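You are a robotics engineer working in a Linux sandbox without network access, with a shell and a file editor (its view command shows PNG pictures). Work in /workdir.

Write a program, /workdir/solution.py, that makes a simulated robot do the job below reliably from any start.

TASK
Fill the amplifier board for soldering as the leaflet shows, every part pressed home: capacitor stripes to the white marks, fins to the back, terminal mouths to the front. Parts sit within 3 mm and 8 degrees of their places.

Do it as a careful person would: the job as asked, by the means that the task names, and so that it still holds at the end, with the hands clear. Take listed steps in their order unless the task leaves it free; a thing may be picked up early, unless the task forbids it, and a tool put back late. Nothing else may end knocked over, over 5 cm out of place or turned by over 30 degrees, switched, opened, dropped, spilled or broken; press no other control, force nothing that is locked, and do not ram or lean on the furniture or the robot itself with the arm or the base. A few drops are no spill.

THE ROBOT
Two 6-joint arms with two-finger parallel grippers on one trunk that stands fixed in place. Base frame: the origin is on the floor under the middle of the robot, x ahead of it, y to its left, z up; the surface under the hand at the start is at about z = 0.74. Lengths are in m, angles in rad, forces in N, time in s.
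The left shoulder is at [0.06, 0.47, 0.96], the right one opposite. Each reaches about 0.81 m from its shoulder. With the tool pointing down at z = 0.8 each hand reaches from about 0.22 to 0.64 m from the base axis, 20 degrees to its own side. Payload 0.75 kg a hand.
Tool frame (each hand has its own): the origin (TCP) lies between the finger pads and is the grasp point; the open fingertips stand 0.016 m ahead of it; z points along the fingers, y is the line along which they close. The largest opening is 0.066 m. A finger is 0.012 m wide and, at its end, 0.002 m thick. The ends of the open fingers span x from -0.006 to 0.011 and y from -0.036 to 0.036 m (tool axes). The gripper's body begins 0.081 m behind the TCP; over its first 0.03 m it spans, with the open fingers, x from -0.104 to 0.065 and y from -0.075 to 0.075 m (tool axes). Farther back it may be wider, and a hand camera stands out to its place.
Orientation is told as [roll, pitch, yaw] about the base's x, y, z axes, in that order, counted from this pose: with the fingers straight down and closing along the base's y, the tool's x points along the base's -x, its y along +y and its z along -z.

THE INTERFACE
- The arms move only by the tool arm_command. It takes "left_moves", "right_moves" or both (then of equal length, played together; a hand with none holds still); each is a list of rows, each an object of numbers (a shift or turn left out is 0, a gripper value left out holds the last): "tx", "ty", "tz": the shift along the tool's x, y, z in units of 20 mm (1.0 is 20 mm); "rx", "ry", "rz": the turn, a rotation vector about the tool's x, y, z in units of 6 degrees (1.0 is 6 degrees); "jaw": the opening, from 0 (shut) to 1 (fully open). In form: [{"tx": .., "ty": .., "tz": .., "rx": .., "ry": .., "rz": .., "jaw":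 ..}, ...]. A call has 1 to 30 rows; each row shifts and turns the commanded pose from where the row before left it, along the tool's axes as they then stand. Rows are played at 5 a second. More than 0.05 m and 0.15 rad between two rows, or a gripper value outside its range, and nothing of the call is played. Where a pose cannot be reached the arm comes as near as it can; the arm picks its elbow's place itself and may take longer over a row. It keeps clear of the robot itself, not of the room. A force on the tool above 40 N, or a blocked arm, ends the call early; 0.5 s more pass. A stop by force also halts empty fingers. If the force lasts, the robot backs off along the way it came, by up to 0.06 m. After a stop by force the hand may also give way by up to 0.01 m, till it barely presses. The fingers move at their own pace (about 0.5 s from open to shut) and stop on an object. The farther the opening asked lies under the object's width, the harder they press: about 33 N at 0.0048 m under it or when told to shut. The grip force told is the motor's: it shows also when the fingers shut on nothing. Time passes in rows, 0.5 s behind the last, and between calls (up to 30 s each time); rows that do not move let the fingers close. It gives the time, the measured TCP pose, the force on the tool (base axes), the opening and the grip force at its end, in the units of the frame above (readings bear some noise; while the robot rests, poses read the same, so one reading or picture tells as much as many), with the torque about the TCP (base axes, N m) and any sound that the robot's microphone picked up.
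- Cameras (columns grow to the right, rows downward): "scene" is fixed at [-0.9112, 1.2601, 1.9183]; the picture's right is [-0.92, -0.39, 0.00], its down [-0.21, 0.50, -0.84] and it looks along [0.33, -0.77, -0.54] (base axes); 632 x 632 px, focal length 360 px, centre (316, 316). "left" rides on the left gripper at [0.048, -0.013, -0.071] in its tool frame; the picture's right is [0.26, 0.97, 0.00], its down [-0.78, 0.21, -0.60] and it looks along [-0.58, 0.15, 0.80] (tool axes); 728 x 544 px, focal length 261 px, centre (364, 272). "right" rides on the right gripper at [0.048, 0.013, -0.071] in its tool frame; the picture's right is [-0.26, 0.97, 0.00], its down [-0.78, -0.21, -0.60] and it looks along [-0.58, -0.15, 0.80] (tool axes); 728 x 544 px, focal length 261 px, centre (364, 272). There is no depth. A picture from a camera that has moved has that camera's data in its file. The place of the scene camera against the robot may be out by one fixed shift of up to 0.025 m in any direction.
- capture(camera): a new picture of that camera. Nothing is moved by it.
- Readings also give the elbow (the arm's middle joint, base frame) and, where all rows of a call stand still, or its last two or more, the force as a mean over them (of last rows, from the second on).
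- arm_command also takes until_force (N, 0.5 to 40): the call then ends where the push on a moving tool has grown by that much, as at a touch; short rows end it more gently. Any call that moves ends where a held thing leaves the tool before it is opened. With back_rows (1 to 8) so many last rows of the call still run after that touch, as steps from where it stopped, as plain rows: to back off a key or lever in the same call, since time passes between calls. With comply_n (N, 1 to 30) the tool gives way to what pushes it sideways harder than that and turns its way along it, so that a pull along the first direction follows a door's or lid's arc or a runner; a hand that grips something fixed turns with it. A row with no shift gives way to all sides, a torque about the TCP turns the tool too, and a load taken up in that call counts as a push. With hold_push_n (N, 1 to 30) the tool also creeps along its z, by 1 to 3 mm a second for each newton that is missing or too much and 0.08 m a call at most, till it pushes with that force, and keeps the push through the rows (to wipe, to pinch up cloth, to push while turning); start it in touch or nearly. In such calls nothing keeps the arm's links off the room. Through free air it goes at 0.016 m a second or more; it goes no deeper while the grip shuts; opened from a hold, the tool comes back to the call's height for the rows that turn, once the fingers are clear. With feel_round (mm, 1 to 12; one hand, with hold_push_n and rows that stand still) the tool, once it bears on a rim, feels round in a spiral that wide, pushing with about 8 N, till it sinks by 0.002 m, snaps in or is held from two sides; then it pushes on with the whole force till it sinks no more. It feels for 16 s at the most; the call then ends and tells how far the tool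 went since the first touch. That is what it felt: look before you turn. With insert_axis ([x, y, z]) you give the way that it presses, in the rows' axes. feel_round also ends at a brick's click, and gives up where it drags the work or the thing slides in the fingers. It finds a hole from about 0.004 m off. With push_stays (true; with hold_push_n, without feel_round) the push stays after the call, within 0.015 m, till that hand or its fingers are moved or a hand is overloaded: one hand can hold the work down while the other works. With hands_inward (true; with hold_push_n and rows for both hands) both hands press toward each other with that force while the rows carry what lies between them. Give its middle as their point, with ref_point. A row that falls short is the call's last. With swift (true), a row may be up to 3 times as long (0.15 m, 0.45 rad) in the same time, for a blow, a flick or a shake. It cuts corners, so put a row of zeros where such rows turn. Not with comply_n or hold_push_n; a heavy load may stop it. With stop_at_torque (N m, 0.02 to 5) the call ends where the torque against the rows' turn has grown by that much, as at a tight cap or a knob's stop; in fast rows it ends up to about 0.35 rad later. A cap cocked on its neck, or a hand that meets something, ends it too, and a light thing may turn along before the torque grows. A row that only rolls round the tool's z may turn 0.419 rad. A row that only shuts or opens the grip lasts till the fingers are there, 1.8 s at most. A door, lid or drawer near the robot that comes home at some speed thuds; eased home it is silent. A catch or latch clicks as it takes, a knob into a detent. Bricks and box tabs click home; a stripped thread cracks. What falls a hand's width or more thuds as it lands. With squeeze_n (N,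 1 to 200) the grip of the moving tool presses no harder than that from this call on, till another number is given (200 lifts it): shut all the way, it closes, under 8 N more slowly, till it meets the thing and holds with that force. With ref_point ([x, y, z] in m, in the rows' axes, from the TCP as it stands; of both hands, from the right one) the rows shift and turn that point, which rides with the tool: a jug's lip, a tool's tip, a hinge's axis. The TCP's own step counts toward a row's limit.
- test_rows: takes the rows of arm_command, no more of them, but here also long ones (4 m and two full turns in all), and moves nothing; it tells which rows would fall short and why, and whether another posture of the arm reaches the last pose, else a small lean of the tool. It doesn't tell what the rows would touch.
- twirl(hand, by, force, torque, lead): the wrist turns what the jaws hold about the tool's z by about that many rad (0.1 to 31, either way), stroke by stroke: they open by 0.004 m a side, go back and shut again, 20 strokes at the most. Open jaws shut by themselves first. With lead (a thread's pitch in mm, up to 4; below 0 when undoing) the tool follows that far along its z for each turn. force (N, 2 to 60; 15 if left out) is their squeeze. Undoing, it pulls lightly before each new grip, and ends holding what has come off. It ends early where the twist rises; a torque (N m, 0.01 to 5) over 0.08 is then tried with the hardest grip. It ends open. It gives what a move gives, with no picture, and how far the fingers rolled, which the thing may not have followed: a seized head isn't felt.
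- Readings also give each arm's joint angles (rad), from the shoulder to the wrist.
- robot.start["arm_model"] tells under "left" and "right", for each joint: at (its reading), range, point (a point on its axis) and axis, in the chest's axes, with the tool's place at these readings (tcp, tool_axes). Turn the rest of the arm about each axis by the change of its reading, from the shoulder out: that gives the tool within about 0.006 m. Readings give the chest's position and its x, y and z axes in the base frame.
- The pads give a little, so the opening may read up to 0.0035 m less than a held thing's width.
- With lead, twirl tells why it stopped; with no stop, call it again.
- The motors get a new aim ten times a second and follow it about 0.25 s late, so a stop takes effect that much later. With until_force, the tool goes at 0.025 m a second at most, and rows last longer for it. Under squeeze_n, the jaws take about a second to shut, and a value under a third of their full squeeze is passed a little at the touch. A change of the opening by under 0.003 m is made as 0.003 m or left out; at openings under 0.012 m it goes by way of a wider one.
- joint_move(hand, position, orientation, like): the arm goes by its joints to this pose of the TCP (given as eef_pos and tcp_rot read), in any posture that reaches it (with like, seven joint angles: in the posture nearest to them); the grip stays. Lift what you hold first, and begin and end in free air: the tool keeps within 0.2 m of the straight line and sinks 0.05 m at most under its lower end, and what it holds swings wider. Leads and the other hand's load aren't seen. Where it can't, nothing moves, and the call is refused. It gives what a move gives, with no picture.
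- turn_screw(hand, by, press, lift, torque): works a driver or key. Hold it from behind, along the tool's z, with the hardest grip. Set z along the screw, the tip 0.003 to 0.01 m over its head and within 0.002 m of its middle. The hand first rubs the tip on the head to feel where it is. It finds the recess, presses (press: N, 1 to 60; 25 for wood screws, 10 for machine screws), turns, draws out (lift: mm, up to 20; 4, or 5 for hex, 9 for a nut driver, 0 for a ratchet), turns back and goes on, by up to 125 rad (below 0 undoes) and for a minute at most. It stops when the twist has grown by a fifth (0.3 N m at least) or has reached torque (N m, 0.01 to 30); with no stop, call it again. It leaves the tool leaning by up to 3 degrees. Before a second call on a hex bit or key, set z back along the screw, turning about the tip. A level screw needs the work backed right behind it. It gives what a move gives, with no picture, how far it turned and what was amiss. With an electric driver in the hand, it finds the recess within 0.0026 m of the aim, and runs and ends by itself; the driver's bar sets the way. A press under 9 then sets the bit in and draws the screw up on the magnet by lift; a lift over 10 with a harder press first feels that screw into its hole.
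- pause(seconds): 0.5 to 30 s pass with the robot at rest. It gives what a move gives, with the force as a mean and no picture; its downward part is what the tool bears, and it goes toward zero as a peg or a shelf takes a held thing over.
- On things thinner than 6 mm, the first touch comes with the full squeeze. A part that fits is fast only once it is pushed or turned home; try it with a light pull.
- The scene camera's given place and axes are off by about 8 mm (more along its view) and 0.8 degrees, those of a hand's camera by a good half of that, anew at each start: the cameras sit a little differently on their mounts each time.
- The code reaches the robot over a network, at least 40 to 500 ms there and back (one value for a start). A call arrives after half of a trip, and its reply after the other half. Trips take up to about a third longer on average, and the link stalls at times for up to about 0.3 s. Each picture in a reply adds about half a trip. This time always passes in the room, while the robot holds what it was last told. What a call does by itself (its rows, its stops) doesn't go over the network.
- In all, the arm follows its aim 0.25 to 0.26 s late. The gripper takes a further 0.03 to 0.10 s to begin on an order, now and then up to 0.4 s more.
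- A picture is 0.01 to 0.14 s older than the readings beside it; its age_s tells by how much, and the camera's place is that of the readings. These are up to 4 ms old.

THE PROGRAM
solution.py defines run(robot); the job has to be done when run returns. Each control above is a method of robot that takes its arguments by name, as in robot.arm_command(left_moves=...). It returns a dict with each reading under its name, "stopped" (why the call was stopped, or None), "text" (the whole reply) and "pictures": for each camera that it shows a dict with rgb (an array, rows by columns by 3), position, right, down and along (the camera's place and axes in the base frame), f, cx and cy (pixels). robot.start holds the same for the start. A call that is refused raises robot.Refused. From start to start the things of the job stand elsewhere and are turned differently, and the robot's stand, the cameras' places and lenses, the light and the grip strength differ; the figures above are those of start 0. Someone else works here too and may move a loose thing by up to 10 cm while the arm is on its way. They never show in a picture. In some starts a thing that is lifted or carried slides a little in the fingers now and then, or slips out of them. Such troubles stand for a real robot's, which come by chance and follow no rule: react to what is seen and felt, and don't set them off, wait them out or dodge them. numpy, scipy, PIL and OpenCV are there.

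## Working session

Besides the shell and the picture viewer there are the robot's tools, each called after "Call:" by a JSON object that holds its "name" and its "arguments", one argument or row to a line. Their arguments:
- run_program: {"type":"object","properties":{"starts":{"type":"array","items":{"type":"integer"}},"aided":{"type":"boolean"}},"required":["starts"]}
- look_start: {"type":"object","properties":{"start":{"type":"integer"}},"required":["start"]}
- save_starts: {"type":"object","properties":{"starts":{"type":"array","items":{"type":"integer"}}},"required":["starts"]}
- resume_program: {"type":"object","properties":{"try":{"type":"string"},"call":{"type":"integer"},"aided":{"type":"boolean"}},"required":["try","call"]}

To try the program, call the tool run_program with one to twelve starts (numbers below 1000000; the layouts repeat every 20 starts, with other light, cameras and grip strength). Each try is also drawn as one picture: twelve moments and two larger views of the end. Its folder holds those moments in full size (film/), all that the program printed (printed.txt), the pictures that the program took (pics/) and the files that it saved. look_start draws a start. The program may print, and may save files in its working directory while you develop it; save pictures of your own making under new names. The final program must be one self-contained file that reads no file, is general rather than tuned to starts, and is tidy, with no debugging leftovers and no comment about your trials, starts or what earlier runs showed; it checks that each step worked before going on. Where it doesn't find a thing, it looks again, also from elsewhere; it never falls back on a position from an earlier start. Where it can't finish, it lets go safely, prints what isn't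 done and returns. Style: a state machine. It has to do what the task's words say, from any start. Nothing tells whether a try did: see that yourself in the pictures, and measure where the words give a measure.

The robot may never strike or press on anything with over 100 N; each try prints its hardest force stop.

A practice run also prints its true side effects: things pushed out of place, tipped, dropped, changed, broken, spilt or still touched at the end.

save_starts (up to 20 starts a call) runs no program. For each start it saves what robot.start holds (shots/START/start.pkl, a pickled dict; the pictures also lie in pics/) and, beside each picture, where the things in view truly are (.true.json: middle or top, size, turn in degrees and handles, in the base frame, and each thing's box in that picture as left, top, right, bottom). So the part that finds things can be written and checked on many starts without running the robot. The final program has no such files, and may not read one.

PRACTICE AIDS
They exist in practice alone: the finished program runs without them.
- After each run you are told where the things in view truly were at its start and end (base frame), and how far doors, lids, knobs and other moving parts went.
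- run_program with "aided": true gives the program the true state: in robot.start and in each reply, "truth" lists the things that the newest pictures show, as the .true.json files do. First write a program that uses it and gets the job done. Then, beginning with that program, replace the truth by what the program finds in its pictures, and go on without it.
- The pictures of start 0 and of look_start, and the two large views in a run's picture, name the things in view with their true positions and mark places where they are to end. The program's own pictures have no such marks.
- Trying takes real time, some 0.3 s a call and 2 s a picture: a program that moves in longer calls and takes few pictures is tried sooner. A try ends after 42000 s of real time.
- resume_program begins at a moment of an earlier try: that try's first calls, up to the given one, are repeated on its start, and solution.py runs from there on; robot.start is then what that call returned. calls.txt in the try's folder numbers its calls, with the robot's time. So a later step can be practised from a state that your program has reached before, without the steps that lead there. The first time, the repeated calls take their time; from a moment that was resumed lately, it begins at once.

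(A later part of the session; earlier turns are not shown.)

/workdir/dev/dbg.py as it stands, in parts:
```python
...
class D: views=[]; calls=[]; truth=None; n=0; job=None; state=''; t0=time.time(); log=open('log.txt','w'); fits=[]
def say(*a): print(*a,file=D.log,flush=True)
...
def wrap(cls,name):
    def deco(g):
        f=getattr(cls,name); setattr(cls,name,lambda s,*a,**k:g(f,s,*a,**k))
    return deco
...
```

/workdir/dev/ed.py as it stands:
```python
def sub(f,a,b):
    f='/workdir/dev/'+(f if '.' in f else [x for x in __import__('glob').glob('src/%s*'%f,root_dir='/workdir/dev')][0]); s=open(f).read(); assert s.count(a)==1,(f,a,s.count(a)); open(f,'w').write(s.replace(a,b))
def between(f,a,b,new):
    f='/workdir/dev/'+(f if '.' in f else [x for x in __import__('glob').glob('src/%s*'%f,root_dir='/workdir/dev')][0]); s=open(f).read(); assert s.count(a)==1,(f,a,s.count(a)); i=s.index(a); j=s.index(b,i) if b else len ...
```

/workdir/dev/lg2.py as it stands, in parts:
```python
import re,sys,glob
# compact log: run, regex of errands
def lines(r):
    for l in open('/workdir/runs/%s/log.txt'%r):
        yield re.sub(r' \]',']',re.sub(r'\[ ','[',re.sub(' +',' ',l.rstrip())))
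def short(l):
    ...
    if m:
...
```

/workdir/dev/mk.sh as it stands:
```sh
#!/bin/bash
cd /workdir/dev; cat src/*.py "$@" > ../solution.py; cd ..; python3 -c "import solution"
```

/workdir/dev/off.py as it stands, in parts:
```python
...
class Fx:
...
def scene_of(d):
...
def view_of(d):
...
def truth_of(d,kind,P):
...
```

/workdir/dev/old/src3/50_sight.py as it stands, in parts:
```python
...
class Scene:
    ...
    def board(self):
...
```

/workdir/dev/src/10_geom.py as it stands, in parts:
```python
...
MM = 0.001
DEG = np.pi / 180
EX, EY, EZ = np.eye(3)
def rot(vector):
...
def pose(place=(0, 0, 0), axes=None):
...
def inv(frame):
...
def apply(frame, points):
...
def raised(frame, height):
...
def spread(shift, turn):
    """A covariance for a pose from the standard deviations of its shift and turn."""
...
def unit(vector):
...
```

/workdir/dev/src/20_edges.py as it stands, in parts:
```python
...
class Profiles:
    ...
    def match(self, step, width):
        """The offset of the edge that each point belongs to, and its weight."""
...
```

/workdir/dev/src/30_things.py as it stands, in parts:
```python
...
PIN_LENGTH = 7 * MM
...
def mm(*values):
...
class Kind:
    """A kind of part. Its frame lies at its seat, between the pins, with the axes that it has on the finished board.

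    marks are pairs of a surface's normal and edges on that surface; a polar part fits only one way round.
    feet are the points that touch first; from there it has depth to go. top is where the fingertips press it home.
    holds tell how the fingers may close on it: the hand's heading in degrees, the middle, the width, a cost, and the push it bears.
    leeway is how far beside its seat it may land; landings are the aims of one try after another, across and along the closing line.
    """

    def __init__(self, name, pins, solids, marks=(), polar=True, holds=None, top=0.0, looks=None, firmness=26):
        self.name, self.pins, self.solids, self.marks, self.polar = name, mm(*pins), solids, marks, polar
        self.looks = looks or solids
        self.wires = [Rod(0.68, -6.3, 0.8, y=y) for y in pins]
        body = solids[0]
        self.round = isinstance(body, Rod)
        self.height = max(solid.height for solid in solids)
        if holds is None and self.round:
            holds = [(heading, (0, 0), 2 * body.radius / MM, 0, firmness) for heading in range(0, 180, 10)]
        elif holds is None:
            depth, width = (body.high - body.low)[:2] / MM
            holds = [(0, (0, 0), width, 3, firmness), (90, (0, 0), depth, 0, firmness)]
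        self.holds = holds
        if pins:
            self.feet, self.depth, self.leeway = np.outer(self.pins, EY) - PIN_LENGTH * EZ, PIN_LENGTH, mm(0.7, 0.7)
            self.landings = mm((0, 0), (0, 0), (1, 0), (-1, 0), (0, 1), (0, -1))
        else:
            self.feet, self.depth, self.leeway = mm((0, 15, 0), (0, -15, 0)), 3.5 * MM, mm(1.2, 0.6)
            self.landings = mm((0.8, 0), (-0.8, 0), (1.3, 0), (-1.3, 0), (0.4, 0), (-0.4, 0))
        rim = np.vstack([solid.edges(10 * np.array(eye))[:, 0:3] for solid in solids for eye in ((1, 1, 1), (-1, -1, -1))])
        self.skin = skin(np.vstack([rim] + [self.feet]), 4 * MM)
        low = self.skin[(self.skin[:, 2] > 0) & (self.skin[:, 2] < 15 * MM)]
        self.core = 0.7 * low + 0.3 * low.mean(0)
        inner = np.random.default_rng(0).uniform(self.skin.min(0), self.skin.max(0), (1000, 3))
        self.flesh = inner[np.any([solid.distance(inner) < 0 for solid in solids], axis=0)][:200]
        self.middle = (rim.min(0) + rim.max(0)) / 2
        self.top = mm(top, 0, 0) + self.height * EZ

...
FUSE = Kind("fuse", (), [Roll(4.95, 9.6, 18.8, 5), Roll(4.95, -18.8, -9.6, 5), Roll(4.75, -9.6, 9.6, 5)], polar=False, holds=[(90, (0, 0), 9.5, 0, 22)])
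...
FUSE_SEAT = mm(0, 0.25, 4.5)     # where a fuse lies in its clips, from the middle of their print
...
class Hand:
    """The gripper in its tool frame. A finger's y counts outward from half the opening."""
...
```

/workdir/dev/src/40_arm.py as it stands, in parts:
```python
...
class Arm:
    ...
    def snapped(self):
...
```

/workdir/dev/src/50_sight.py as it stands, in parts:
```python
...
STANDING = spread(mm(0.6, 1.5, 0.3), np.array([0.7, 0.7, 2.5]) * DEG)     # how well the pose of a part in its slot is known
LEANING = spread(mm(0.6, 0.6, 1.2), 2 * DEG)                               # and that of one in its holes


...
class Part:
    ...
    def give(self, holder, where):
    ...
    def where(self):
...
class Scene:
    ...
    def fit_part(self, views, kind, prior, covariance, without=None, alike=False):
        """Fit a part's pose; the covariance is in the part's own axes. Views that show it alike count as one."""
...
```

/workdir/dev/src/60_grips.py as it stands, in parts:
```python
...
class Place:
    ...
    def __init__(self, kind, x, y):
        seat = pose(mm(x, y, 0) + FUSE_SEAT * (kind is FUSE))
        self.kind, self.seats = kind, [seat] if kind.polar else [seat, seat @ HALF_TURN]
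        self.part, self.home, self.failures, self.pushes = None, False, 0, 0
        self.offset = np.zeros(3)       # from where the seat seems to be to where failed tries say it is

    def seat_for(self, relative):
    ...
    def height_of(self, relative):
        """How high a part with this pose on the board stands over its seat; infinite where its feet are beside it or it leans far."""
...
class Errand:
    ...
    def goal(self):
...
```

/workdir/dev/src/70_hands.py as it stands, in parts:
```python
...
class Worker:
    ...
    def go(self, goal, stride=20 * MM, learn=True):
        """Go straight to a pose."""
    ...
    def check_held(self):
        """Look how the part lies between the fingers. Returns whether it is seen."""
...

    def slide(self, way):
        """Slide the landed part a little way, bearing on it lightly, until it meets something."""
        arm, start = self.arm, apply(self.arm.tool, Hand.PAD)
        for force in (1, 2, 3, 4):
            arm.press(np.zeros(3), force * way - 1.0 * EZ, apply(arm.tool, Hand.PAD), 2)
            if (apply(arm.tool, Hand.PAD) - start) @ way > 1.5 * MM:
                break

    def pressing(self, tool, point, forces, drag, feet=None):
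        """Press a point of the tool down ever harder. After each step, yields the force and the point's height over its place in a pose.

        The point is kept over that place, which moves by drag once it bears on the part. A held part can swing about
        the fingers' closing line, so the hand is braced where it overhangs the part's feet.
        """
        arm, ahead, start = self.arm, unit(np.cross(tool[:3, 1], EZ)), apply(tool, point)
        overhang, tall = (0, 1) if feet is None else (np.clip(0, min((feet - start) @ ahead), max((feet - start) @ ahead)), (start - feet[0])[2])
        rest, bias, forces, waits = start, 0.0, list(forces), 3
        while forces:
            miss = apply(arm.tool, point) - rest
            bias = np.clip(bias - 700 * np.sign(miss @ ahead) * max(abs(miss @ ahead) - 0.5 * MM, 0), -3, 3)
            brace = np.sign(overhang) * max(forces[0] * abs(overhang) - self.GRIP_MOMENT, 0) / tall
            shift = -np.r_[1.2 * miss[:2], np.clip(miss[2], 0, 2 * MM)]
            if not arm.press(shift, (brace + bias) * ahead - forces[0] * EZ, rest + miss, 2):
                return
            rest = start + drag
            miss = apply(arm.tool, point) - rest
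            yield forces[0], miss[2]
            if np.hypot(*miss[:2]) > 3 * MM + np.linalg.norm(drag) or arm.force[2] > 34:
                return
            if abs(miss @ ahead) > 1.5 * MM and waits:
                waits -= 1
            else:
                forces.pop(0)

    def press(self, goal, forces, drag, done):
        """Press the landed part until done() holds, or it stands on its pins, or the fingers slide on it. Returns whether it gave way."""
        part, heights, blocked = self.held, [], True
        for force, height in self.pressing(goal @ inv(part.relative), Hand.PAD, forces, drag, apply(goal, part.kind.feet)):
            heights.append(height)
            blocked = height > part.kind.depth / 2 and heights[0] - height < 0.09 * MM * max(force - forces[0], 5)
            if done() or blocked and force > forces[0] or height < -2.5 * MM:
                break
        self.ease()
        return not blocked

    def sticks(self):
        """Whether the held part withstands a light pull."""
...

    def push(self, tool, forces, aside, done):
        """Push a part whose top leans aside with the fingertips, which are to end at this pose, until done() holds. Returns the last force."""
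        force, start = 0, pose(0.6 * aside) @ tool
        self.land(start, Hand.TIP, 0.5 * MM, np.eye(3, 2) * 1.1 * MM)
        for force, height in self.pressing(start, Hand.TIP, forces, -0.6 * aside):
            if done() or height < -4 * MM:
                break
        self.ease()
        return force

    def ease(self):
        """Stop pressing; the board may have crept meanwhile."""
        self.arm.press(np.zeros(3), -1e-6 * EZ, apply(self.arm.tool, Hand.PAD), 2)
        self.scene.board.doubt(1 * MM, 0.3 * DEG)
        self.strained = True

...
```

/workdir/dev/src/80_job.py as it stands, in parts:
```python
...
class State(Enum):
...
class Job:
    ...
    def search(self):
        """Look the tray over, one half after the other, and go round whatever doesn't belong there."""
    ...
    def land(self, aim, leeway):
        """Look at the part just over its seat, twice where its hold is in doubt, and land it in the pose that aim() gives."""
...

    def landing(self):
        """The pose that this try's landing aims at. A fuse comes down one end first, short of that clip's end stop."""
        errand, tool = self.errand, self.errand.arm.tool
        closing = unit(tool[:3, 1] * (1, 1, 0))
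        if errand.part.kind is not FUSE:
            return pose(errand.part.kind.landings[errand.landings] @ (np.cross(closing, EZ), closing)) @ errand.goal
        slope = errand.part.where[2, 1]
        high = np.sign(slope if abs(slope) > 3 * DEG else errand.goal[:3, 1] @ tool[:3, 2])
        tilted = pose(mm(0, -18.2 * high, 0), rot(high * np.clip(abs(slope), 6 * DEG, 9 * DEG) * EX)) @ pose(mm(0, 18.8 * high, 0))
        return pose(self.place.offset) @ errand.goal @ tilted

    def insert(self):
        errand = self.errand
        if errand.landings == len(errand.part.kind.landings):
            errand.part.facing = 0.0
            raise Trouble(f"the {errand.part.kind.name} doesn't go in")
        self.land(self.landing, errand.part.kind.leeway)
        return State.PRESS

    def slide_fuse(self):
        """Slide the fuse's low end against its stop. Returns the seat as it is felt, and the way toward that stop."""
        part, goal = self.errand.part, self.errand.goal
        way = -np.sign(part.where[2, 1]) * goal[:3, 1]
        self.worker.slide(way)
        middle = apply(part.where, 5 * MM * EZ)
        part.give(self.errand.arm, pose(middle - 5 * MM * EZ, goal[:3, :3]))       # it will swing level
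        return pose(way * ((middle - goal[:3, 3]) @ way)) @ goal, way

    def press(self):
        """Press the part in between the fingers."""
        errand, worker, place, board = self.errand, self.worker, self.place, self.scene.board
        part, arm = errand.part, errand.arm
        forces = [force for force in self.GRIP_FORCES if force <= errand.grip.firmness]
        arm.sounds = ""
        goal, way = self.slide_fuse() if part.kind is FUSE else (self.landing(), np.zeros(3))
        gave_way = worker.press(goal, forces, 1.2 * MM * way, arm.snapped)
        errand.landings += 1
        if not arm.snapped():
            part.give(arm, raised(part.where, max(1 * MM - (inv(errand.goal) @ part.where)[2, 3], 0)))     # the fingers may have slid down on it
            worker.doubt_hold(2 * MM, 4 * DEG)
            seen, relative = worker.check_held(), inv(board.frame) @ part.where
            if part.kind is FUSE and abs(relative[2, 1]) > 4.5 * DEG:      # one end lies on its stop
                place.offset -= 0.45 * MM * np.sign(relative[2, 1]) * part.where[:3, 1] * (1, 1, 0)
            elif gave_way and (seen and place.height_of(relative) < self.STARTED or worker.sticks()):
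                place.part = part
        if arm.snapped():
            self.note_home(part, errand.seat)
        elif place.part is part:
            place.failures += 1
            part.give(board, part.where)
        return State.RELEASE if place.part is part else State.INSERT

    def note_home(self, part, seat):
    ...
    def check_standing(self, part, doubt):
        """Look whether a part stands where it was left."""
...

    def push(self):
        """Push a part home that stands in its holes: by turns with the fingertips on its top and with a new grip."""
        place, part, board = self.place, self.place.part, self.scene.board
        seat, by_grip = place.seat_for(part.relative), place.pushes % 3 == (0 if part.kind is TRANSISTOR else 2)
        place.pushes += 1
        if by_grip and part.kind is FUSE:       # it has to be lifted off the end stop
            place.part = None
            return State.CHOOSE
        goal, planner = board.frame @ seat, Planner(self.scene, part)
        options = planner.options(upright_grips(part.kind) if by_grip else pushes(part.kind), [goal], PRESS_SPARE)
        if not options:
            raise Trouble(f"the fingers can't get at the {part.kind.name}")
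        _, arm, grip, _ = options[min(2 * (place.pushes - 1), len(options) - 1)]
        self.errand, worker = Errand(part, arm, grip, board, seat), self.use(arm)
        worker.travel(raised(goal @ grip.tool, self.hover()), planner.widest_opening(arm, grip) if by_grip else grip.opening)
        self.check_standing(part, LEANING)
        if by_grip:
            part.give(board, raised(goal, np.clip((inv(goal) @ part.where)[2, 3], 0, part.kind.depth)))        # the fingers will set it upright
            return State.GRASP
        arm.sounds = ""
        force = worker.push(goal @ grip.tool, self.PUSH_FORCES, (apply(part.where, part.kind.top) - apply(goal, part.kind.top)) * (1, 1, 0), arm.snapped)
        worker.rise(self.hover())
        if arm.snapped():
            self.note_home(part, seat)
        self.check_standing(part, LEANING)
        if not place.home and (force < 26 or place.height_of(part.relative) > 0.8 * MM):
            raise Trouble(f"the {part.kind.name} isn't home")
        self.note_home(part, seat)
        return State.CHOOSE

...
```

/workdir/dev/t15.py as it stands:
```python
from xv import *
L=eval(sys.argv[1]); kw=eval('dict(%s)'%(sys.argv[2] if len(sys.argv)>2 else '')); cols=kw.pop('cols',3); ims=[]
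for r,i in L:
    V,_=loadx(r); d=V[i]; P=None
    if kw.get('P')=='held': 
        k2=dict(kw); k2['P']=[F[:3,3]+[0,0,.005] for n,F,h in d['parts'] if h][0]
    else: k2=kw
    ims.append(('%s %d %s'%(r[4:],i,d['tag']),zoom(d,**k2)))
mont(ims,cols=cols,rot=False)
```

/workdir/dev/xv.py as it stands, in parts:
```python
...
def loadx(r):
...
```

View /tmp/m.png

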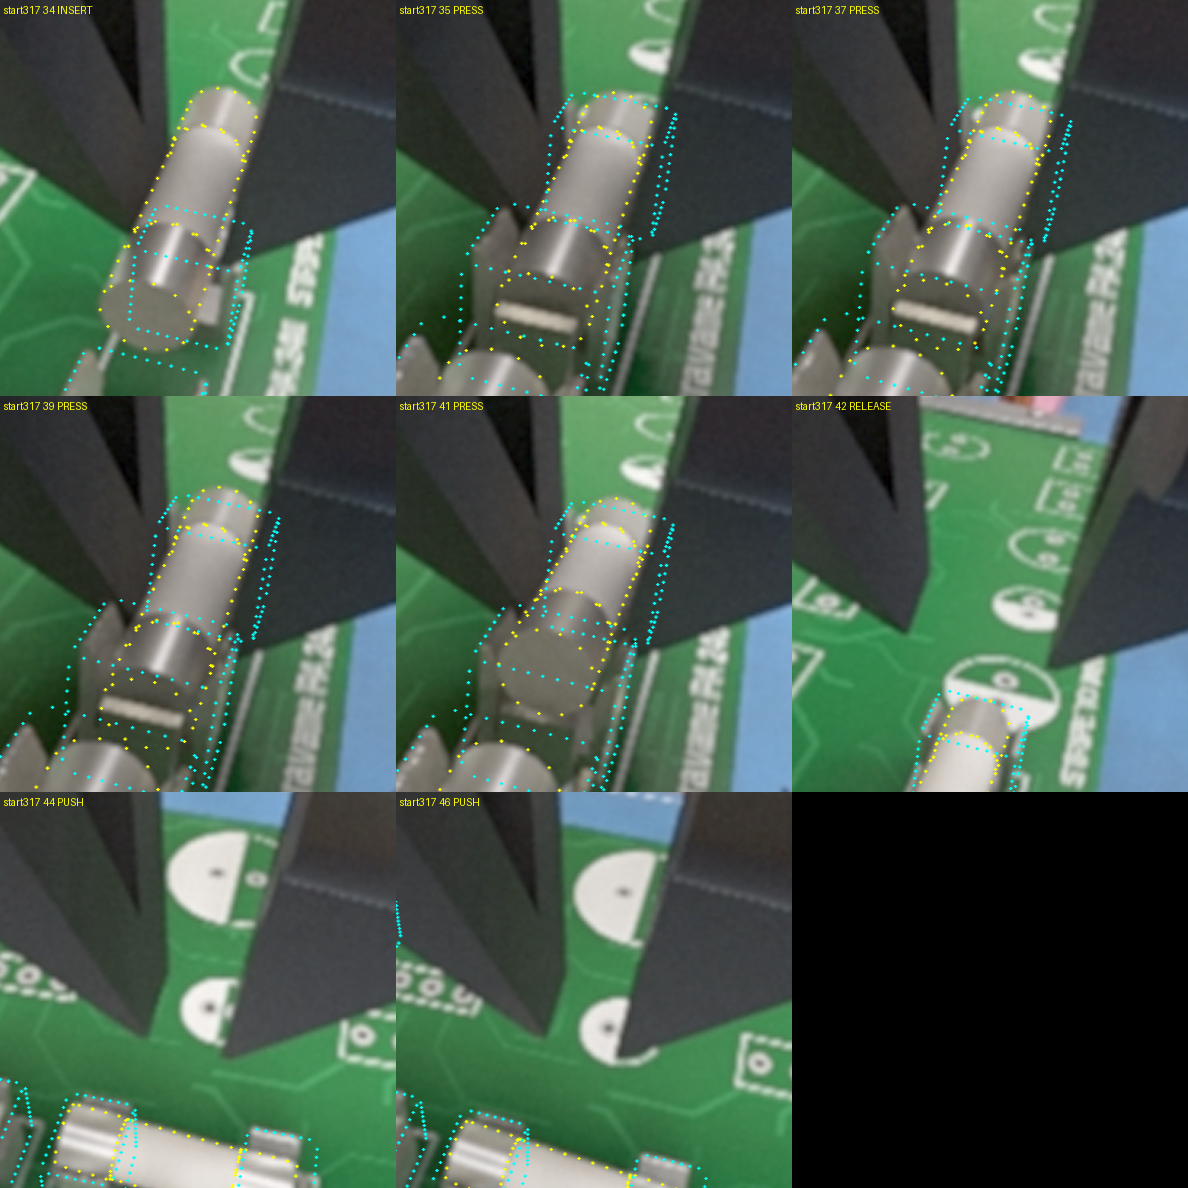

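```bash
cd /workdir/dev && cat > fu.py <<'E'
from off import *
V,C=loadx('029_start317')
for i in (30,35,37,39,41,42,44,46,51,53,55,69,71):
    d=V[i]; F=min((F for n,F,h in d['parts'] if n=='fuse'),key=lambda F:np.linalg.norm(F[:3,3]-d['tool'][:3,3])); t=truth_of(d,FUSE,F[:3,3]); R=inv(d['board'])@F
    print(i,d['tag'],[round(x,4) for x in t['centre']],t['tilt'],t['foot_top_z'],'est',R[:3,3]*1e3,'slope %.1f'%np.degrees(R[2,1]),'pad',apply(inv(F)@d['tool'],Hand.PAD)*1e3)
print(t)
import re
from lg2 import lines
out=[]
for f in sorted(glob.glob('/workdir/runs/02[3-9]_*/log.txt')):
    r=f.split('/')[3]; on=False; last=None
    for l in lines(r):
        if re.match('[a-z]',l): on=l.startswith('fuse')
        if on and re.match(' (inse|push) (hd|5:)',l): last=l
        m=re.search(r'\], (\S+), (\d+), (\S+)\)$',l)
        if on and last and m:
            out.append((int(m[2]),last.endswith('S'),last.split()[-1].split(':')[0])); last=None
print('snapped',sorted((a,int(c)) for a,b,c in out if b and a>9)); print('not',sorted(a for a,b,c in out if not b)); print(sum(b for a,b,c in out),len(out))
E
./py fu.py
```

```text
30 RELEASE [0.53, 0.114, 0.801] 11 [0.795, 0.807] est [-43.1145 113.2431   4.9169] slope -1.0 pad [ 2.8695 -2.2606 35.8556]
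35 PRESS [0.53, 0.066, 0.802] 13 [0.795, 0.81] est [-42.8251  61.3935   5.2036] slope -5.6 pad [-0.0186 -2.8389  2.6258]
37 PRESS [0.529, 0.068, 0.803] 12 [0.795, 0.811] est [-42.9631  60.3714   5.0138] slope -9.0 pad [ 0.0666 -1.9758  3.4106]
39 PRESS [0.529, 0.071, 0.803] 13 [0.795, 0.811] est [-43.0077  61.1879   5.5174] slope -9.7 pad [ 0.119  -2.6811  2.9244]
41 PRESS [0.529, 0.074, 0.805] 11 [0.799, 0.812] est [-42.7491  62.7321   7.9859] slope 1.2 pad [-0.1336 -2.7677  2.1856]
42 RELEASE [0.529, 0.074, 0.805] 11 [0.799, 0.812] est [-42.9806  62.9013   7.8163] slope 1.2 pad [-0.3746 -0.6813 37.7799]
44 PUSH [0.529, 0.074, 0.803] 27 [0.794, 0.813] est [-44.1086  62.8952   8.8725] slope 2.7 pad [ 0.3142  0.4316 48.572 ]
46 PUSH [0.529, 0.074, 0.803] 34 [0.794, 0.813] est [-44.261   62.777    9.2708] slope 2.5 pad [ 2.4607  0.6817 51.9562]
51 PRESS [0.529, 0.074, 0.806] 31 [0.798, 0.814] est [-43.0447  63.0603   8.7256] slope -3.4 pad [-0.0524 -4.7786 -0.3411]
53 PRESS [0.529, 0.075, 0.807] 33 [0.799, 0.816] est [-43.142   63.8363  10.5551] slope -4.0 pad [ 0.0228 -5.6152 -0.6658]
55 PRESS [0.529, 0.075, 0.808] 33 [0.799, 0.818] est [-43.0688  63.3814  11.2429] slope -7.3 pad [-0.0667 -5.1881 -0.4196]
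69 PRESS [0.53, 0.079, 0.806] 33 [0.798, 0.813] est [-42.8566  65.4934   8.3317] slope 1.7 pad [-0.0557 -1.8484  4.6253]
71 PRESS [0.53, 0.081, 0.807] 34 [0.799, 0.816] est [-42.8189  64.8193  10.1678] slope -5.2 pad [-0.2238 -1.553   4.6415]
{'name': 'cartridge fuse', 'centre': [0.53, 0.081, 0.807], 'size': [0.038, 0.01, 0.01], 'yaw': -92.0, 'tilt': 34, 'foot_top_z': [0.799, 0.816]}
snapped [(10, 10), (10, 14), (10, 14), (10, 18), (10, 18), (11, 5), (11, 5), (11, 10), (11, 10), (11, 10), (11, 10), (11, 10), (11, 10), (11, 10), (11, 10), (11, 14), (11, 14), (11, 14), (11, 14), (11, 14), (11, 14), (11, 14), (11, 14), (11, 14), (11, 14), (11, 14), (11, 14), (11, 14), (11, 14), (11, 14), (11, 14), (11, 14), (11, 14), (11, 14), (11, 14), (11, 15), (11, 18), (11, 18), (11, 18), (11, 18), (11, 18), (11, 22), (11, 22), (11, 22), (11, 22), (11, 22), (12, 5), (12, 5), (12, 10), (12, 10), (12, 10), (12, 10), (12, 10), (12, 10), (12, 10), (12, 10), (12, 10), (12, 10), (12, 10), (12, 14), (12, 14), (12, 14), (12, 14), (12, 14), (12, 14), (12, 14), (12, 14), (12, 14), (12, 14), (12, 14), (12, 14), (12, 14), (12, 14), (12, 14), (12, 14), (12, 14), (12, 14), (12, 18), (12, 18), (12, 22), (12, 22), (12, 22), (13, 5), (13, 5), (13, 8), (13, 10), (13, 10), (13, 10), (13, 14), (13, 14), (13, 14), (13, 18), (14, 10), (14, 10), (14, 14), (14, 18), (18, 10), (19, 15), (22, 22), (23, 8), (26, 10), (28, 15), (30, 10), (32, 10), (33, 14), (33, 14), (34, 14), (164, 10)]
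not [7, 8, 8, 8, 8, 8, 9, 9, 9, 10, 10, 10, 11, 11, 11, 12, 12, 12, 12, 12, 12, 12, 12, 12, 12, 12, 12, 12, 13, 13, 13, 13, 13, 13, 13, 13, 13, 13, 13, 13, 13, 13, 13, 13, 13, 13, 13, 13, 13, 13, 13, 13, 13, 13, 13, 13, 13, 13, 13, 13, 13, 13, 13, 13, 14, 14, 14, 14, 14, 14, 14, 14, 14, 14, 14, 14, 14, 14, 14, 14, 14, 14, 14, 14, 14, 14, 14, 14, 14, 14, 14, 14, 14, 15, 15, 15, 15, 15, 15, 15, 16, 17, 17, 19, 19, 25, 26, 27, 28, 29, 30, 31, 32, 32, 32, 32, 33, 33, 33, 33, 33, 33, 33, 34, 34, 34, 34, 34, 34, 34, 34, 34, 34, 35, 35, 35, 35, 36, 37, 53, 54, 55, 121, 122, 122, 123, 123, 123, 123, 125]
110 260
```

```bash
cd /workdir/dev && cat > fu.py <<'E'
from off import *
import re
from lg2 import lines
for f in sorted(glob.glob('/workdir/runs/%s*/log.txt'%sys.argv[1])):
    r=f.split('/')[3]; on=False; last=None; V,_=loadx(r); o=r[-3:]; others=[]
    for l in lines(r):
        if re.match('[a-z]',l):
            on=l.startswith('fuse')
            if on and 'board' in l: o+='\n   '+re.search(r'(left|right)',l)[1][0]+re.search(r'ln (\S+)',l)[1]
        p=re.match(' (inse|push) (hd|5:)',l)
        if p and not on and l.endswith('S'): others.append(int(l.split()[-1].split(':')[0]))
        if on and p: last=l
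        m=re.match(r' \w+ v(\d+) ',l)
        if on and last and m:
            d=V[int(m[1])]; F=min((F for n,F,h in d['parts'] if n=='fuse'),key=lambda F:np.linalg.norm(F[:3,3]-d['tool'][:3,3])); t=truth_of(d,FUSE,F[:3,3]); R=inv(d['board'])@F
            st=re.findall(r'(\d+):\S+,\S+,(\S+)\(',last); o+=' |%s%s>%s@%s'%('P'*(' push' in last),st[0][1],st[-1][1],st[-1][0])
            if last.endswith('S'): o+='S'
            elif t:
                a=t['tilt']*DEG; art=5*(abs(np.cos(a))+abs(np.sin(a))-1)
                o+=' t%.0f,%.0f s%.0f'%(t['foot_top_z'][0]*1e3-796+art,t['foot_top_z'][1]*1e3-806-art,np.degrees(R[2,1]))
            last=None
    print(o[:900],'  others',np.percentile(others,[0,50,100]) if others else '')
E
./py fu.py 029
```

```text
308
   l12 |3.3>-1.7@14S
   l21 |3.1>2.9@10 t3,5 s-3 |4.7>4.7@10 t4,7 s-6 |5.5>5.6@10 t5,8 s-5 |6.0>6.4@10 t5,9 s-6 |6.3>6.1@10 t5,9 s-6 |6.7>6.9@10 t7,9 s-5
   l18 |4.3>3.6@18 t5,5 s1 |5.1>5.2@10 t5,8 s-4 |4.7>2.5@22 t4,4 s-1 |P-3.0>-3.0@5S   others [10. 14. 19.]
309
   l6 |2.3>-1.7@22S
   l21 |3.1>-1.5@18S   others [10. 16. 22.]
310
   l9 |2.1>-0.8@10S
   l18 |2.9>-2.2@14S   others [10. 14. 18.]
311
   l6 |2.7>-3.6@18 t1,1 s-1
   l15 |1.4>0.4@10S   others [10. 14. 18.]
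312
   l12 |3.3>-0.5@14S
   l21 |3.5>-0.4@18S   others [ 5. 12. 18.]
313
   l6 |2.5>-1.4@18S
   l21 |1.6>-0.5@22 t-0,2 s-4 |P-2.4>-2.4@5S   others [10. 14. 18.]
314
   l12 |2.7>-0.5@10S
   l21 |3.3>-1.3@14S   others [10. 14. 22.]
315
   l9 |3.7>-2.1@14S
   l18 |3.3>-1.1@10S   others [10. 14. 22.]
316
   l9 |2.8>-0.6@10S
   l18 |4.0>-1.1@18S   others [10. 14. 18.]
317
   l6 |3.2>-2.0@22S
   l21 |1.2>-0.0@22 t-0,3 s-6 |3.2>0.5@22 t-0,4 s-9 |4.4>1.1@22 t-0,4 s-10 |3.9>2.3@22 t4,5 s1 |P2.2>-0.8@32 t-0,5 s3 |P1.0>-0.2@26 t-0,5 s3
   l18 |4.0>3.9@10 t4,6 s-3 |5.3>5.0@10 t5,8 s-4 |6.2>6.3@10 t5,10 s-7 |6.3>6.5@10 t5,10 s-8 |6.7>6.6@10 t5,10 s-9 |7.1>7.2@10 t5,12 s-10
   l15 |3.9>2.5@22 t4,5 s2 |6.2>5.2@18 t5,8 s-5 |6.6>6.4@10 t5,10 s-8 |6.6>6.7@10 t5,11 s-9 |6.7>6.8@10 t5,10 s-8 |7.0>7.2@10 t5,11 s-10
   l15 |3.8>3.4@10 t5,5 s-1 |6.3>6.0@10 t5,9 s-7 |6.2>5.9@10 t8,9 s3 |8.6>8.4@10 t7,12 s-7 |9.0>9.2@10 t7,13 s-8 |9.3>9.3@10 t7,13 s-10
   l12 |10.4>10.2@10 t9,13 s-7 |10.6>10.5@10 t9,13 s-6 |10.8>10.6@10 t9,14 s-7 |10.6>10.7@10 t11,13 s-4 |11.3>11.1@10 t10,14 s-7 |11.0>10.9@10 t9,14 s-8
   l9 |14.3>14.1@10 t12,17 s-7 |14.5>14.2@10 t12,18 s-8 |14.7>14.5@10 t12,18 s-9   others [10. 14. 18.]
318
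   l9 |3.5>-0.5@14S
   l18 |3.5>-0.9@10S   others [10. 14. 18.]
319
   l9 |3.6>-0.7@14S
   l18 |3.1>-0.8@22S   others [10. 14. 18.]
```

```bash
cd /workdir/dev && cat > fu2.py <<'E'
from off import *
np.set_printoptions(precision=1,suppress=True)
for r,k in(('029_start313',2),('029_start308',2),('029_start311',1)):
    V,C=loadx(r); S=[i for i,c in enumerate(C) if 'snap' in str(c[2].get('heard',''))]; i=S[k-1]; print(r,S[:3])
    p0=np.array(C[i][2]['left_eef_pos']) if 'left_eef_pos' in C[i][2] else 0
    for j in range(i-5,i+2):
        c=C[j][2]
        if 'left_eef_pos' in c: print('  ',j,len(C[j][1].get('left_moves',[])),(np.array(c['left_eef_pos'])-p0)*1e3,c['left_ft_force'],c.get('heard',''))
E
./py fu2.py; ./py t15.py "[('029_start313',i) for i in (35,36,37,38)]+[('029_start308',i) for i in (35,37,39,30)]" "half=62,s=3.2,ov=False"
```

```text
029_start313 [89, 145, 193]
   140 1 [-2.9  2.   9.6] [0.2, -1.1, -0.9] 
   141 1 [-1.3  0.6  9.5] [-4.2, 4.6, 0.5] 
   142 1 [-1.1  0.9  8.4] [-4.8, 4.3, 0.1] 
   143 1 [-0.4  0.9  7.4] [-5.1, 5.4, -0.3] 
   144 2 [0.1 0.6 2.8] [1.2, -0.6, 1.6] 
   145 2 [0. 0. 0.] [2.8, -1.9, 9.5] snap
   146 2 [-1.4 -0.2  0. ] [-5.7, 6.3, 1.9] 
029_start308 [87, 415, 450]
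   411 23 [ 0.6  3.2 40.1] [-4.8, 5.4, 0.1] 
   413 2 [ 2.9  1.3 11.6] [0.3, -0.7, 0.7] 
   414 3 [2.3 0.1 4.5] [0.9, -0.4, 2.6] 
   415 2 [0. 0. 0.] [0.0, -1.9, 11.0] snap
   416 2 [ 0.  -0.3 -0.5] [1.6, -3.2, 6.1] 
029_start311 [99, 177, 222]
   94 2 [ 0.6 -0.9  6.8] [-0.3, -2.4, 8.2] 
   95 2 [ 0.7 -0.8  6.8] [-0.1, -3.0, 9.6] 
   96 2 [ 0.6 -0.6  6. ] [-1.4, -3.2, 16.1] 
   97 2 [ 0.6 -0.4  4.4] [2.8, -6.9, 17.5] 
   98 2 [0.5 0.7 1.2] [0.4, -5.3, 18.2] 
   99 2 [0. 0. 0.] [-3.8, 1.3, 0.1] snap
   100 1 [0.6 0.4 0.1] [0.3, 0.7, 0.5] 
```

View /tmp/m.png

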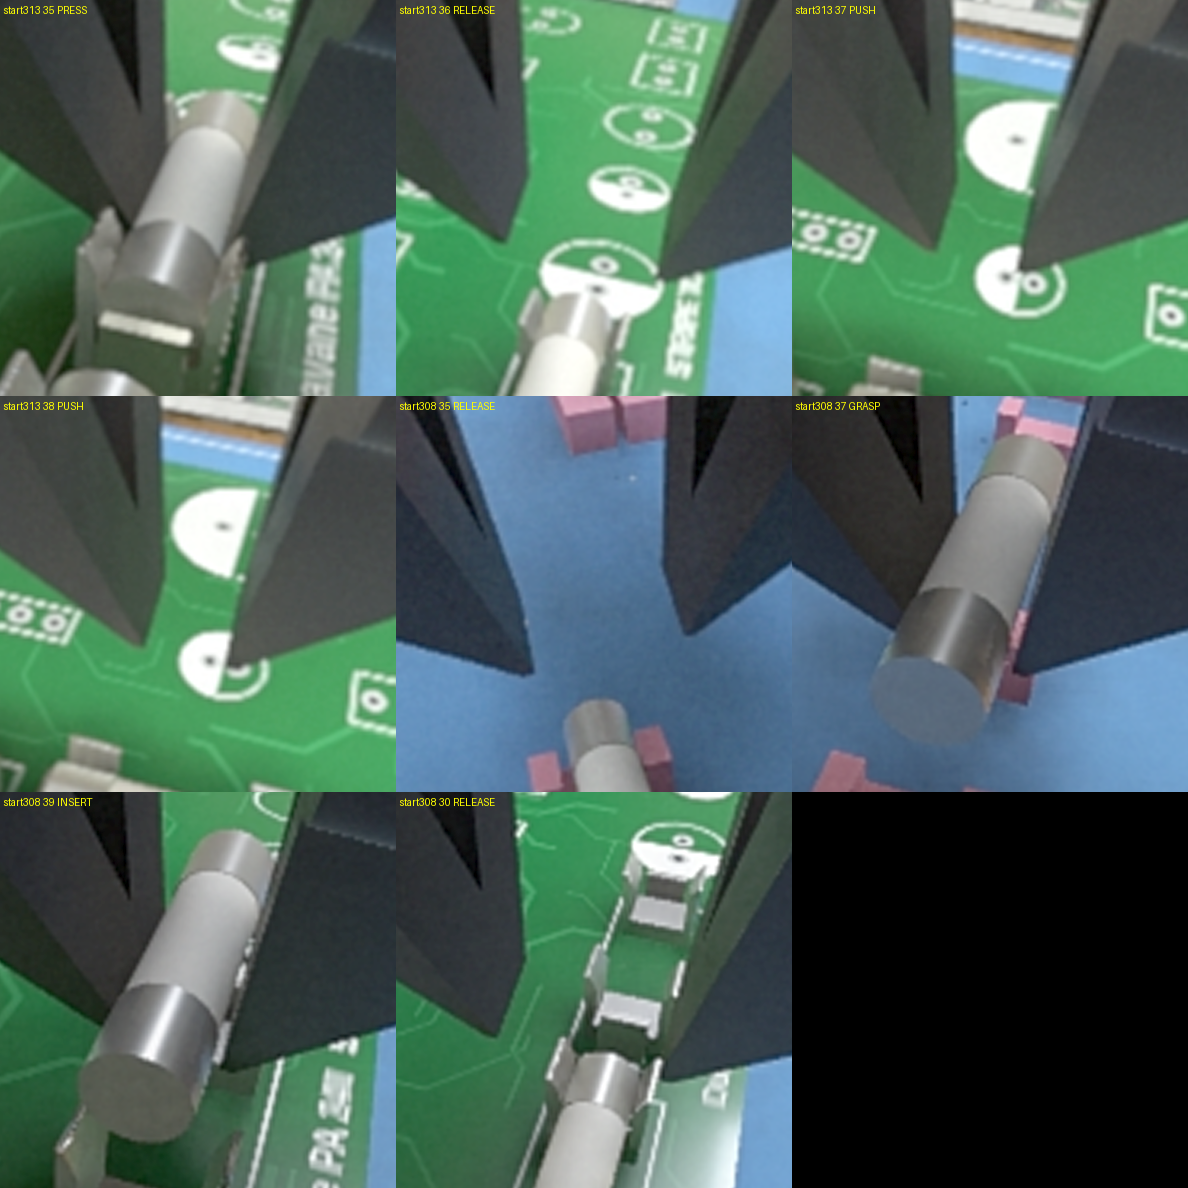

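```bash
cd /workdir/dev && cat > fu3.py <<'E'
from off import *
np.set_printoptions(precision=1,suppress=True)
L=eval(sys.argv[1])
for r,ii in L:
    V,C=loadx(r)
    for i in ii or [i for i,d in enumerate(V) if d['tag']=='PUSH'][:2]:
        d=V[i]; sc=scene_of(d); p=min((p for p in sc.parts if p.kind is FUSE),key=lambda p:np.linalg.norm(p.where[:3,3]-d['tool'][:3,3])); t=truth_of(d,FUSE,p.where[:3,3])
        y=min((62,113),key=lambda y:abs(y*MM-(inv(d['board'])@p.where)[1,3])); seat=d['board']@pose(mm(-43,y,0)+FUSE_SEAT)
        f=sc.fit_part([view_of(d)],FUSE,raised(seat,2*MM),spread(mm(.3,1.2,2),np.array([5,.1,1])*DEG),p); R=inv(seat)@f.frame
        a=t['tilt']*DEG; art=5*(abs(np.cos(a))+abs(np.sin(a))-1)
        print(r[-3:],i,d['tag'][:4],'%.2f'%f.agreement,f.count,apply(R,FUSE.middle)*1e3-[0,0,5],'slope %.1f'%np.degrees(R[2,1]),' true %.0f,%.0f'%(t['foot_top_z'][0]*1e3-796+art,t['foot_top_z'][1]*1e3-806-art))
E
./py fu3.py "[('029_start317',(30,42,43,44,45,46)),('029_start313',(36,37,38)),('029_start308',None)]"
```

```text
317 30 RELE 0.75 62 [-0.1  0.3  0.7] slope -0.9  true -0,0
317 42 RELE 0.73 76 [-0.   0.1  2.9] slope 1.0  true 4,5
317 43 PUSH 0.65 89 [-0.4  0.7  4.5] slope 2.3  true 4,5
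317 44 PUSH 0.66 78 [-0.4  0.8  2.8] slope 7.2  true -0,5
317 45 PUSH 0.62 90 [-0.4  0.7  3.2] slope 4.6  true -0,5
317 46 PUSH 0.66 79 [-0.5  0.6  3.1] slope 5.0  true -0,5
313 36 RELE 0.78 64 [-0.1  1.1  1.4] slope -2.9  true -0,2
313 37 PUSH 0.65 78 [-0.3 -0.1  1.2] slope -4.5  true -0,2
313 38 PUSH 0.68 68 [-0.4  0.   0.2] slope -0.2  true -0,0
308 64 PUSH 0.78 99 [-0.  -0.7  3.6] slope 0.0  true -0,0
308 65 PUSH 0.80 64 [ 0.1 -0.7 -0.7] slope -0.0  true -0,0
```

```bash
cd /workdir/dev && cat > e1.py <<'E'
from ed import *
sub('30','''    feet are the points that touch first; from there it has depth to go. top is where the fingertips press it home.''',
'''    feet are the points that touch first; from there it has depth to go. Higher than its perch, it may stand on something.
    top is where the fingertips press it home.''')
between('30','''            self.feet, self.depth, self.leeway = np.outer''','''        rim = np.vstack''','''            self.feet, self.depth, self.perch, self.leeway = np.outer(self.pins, EY) - PIN_LENGTH * EZ, PIN_LENGTH, 3.5 * MM, mm(0.7, 0.7)
            self.landings = mm((0, 0), (0, 0), (1, 0), (-1, 0), (0, 1), (0, -1))
        else:
            self.feet, self.depth, self.perch, self.leeway = mm((0, 15, 0), (0, -15, 0)), 3.5 * MM, 4.4 * MM, mm(1.1, 0.7)
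            self.landings = mm((1.3, 0), (2.2, 0), (1.3, 0.8), (1.3, -0.8), (3, 0), (0.3, 0))
''')
sub('60','''        self.offset = np.zeros(3)       # from where the seat seems to be to where failed tries say it is
''','')
sub('50','''LEANING = spread(mm(0.6, 0.6, 1.2), 2 * DEG)                               # and that of one in its holes
''','''LEANING = spread(mm(0.6, 0.6, 1.2), 2 * DEG)                              # that of one in its holes
CLIPPED = spread(mm(0.3, 1.2, 2.0), np.array([5, 0.1, 1]) * DEG)          # and that of a fuse in its clips
''')
between('70','    def slide(self, way):','    def pressing(','''    def slide(self, way, bearing):
        """Slide a part by a vector, or until it meets something. bearing is the push down on it as a share of the push along."""
        arm, start = self.arm, apply(self.arm.tool, Hand.PAD)
        for force in (1, 2, 3, 4, 4):
            arm.press(np.zeros(3), force * unit(way) - (1 + bearing * force) * EZ, apply(arm.tool, Hand.PAD), 2)
            if (apply(arm.tool, Hand.PAD) - start - way) @ way > 0:
                break

''')
sub('70','blocked = height > part.kind.depth / 2 and','blocked = height > part.kind.perch and')
between('70','    def push(self, tool','    def ease(','''    def touch(self, tool):
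        """Set the fingertips on a part."""
        self.land(tool, Hand.TIP, 0.5 * MM, np.eye(3, 2) * 1.1 * MM)

    def push(self, tool, forces, aside, done):
        """Push a part whose top leans aside with the fingertips, which are to end at this pose, until done() holds. Returns the last force."""
        force, start = 0, pose(0.6 * aside) @ tool
        self.touch(start)
        for force, height in self.pressing(start, Hand.TIP, forces, -0.6 * aside):
            if done() or height < -4 * MM:
                break
        self.ease()
        return force

''')
between('80','    def landing(self):','    def insert(self):','''    def landing(self):
        """The pose that this try's landing aims at. A fuse comes down one end first, short of that clip's end stop."""
        errand, tool = self.errand, self.errand.arm.tool
        closing, (across, along) = unit(tool[:3, 1] * (1, 1, 0)), errand.part.kind.landings[errand.landings]
        if errand.part.kind is not FUSE:
            return pose(across * np.cross(closing, EZ) + along * closing) @ errand.goal
        slope = errand.part.where[2, 1]
        high = np.sign(slope if abs(slope) > 3 * DEG else errand.goal[:3, 1] @ tool[:3, 2])
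        low_end, tilt = mm(0, -18.8 * high, 0), rot(high * np.clip(abs(slope), 6 * DEG, 9 * DEG) * EX)
        return pose(along * closing) @ errand.goal @ pose(low_end + across * high * EY, tilt) @ pose(-low_end)

''')
sub('80','''        self.worker.slide(way)
''','''        self.worker.slide(way * (FUSE.landings[self.errand.landings, 0] + 1.2 * MM), 0)
''')
between('80','''            seen, relative = worker.check_held(), inv(board.frame) @ part.where''','''        if arm.snapped():
            self.note_home(part, errand.seat)''','''            seen_in = worker.check_held() and place.height_of(inv(board.frame) @ part.where) < self.STARTED
            if gave_way and (seen_in or part.kind is FUSE or worker.sticks()):
                place.part = part
''')
sub('80','''        self.check_standing(part, LEANING)
        if by_grip:''','''        self.check_seated(goal)
        if by_grip:''')
sub('80','''        arm.sounds = ""
        force = worker.push(''','''        arm.sounds = ""
        if part.kind is FUSE and abs(part.where[2, 1]) > 2 * DEG:       # its high end may lie on the stop
            worker.touch(raised(goal @ grip.tool, 1 * MM))
            worker.slide(-3 * MM * np.sign(part.where[2, 1]) * goal[:3, 1], 1)
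        force = worker.push(''')
sub('80','''        self.check_standing(part, LEANING)
        if not place.home and''','''        self.check_seated(goal)
        if not place.home and''')
sub('80','''    def push(self):''','''    def check_seated(self, goal):
        """Look how the part sits in its place."""
        part = self.place.part
        if part.kind is FUSE:
            part.give(part.holder, raised(goal, 2 * MM))
        self.check_standing(part, CLIPPED if part.kind is FUSE else LEANING)

    def push(self):''')
E
./py e1.py; cat >> dbg.py <<'E'
@wrap(Worker,'slide')
def _(f,s,way,bearing):
    a=apply(s.arm.tool,Hand.PAD); n=D.n; f(s,way,bearing); b=apply(s.arm.tool,Hand.PAD)-a; say('     slide %.1f of %.1f dz %.1f in %d'%(b@unit(way)*1e3,way[1]*1e3,b[2]*1e3,D.n-n),'S'*s.arm.snapped())
E
cat > hook.py <<'E'
LIMIT=2; CUT=500
@wrap(Job,'landing')
def _(f,s):
    if s.place is s.places[0] and s.place.pushes==0:
        sg=1 if int(round(s.scene.robot.start['left_eef_pos'][0]*1e4))%2 else -1
        return pose(mm(0,1.7*sg,0))@s.errand.goal
    return f(s)
@wrap(Job,'slide_fuse')
def _(f,s):
    if s.place is s.places[0] and s.place.pushes==0: return s.landing(),np.zeros(3)
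    return f(s)
@wrap(Worker,'press')
def _(f,s,goal,forces,drag,done):
    if D.job.place is D.job.places[0] and D.job.place.pushes==0: f(s,goal,forces[:1],drag,done); return True
    return f(s,goal,forces,drag,done)
@wrap(Job,'choose')
def _(f,s):
    return State.FINISH if all(p.home or p.failures>=8 for p in s.places[:2]) else f(s)
E
./mk.sh dbg.py hook.py
```

```text
(no output)
```

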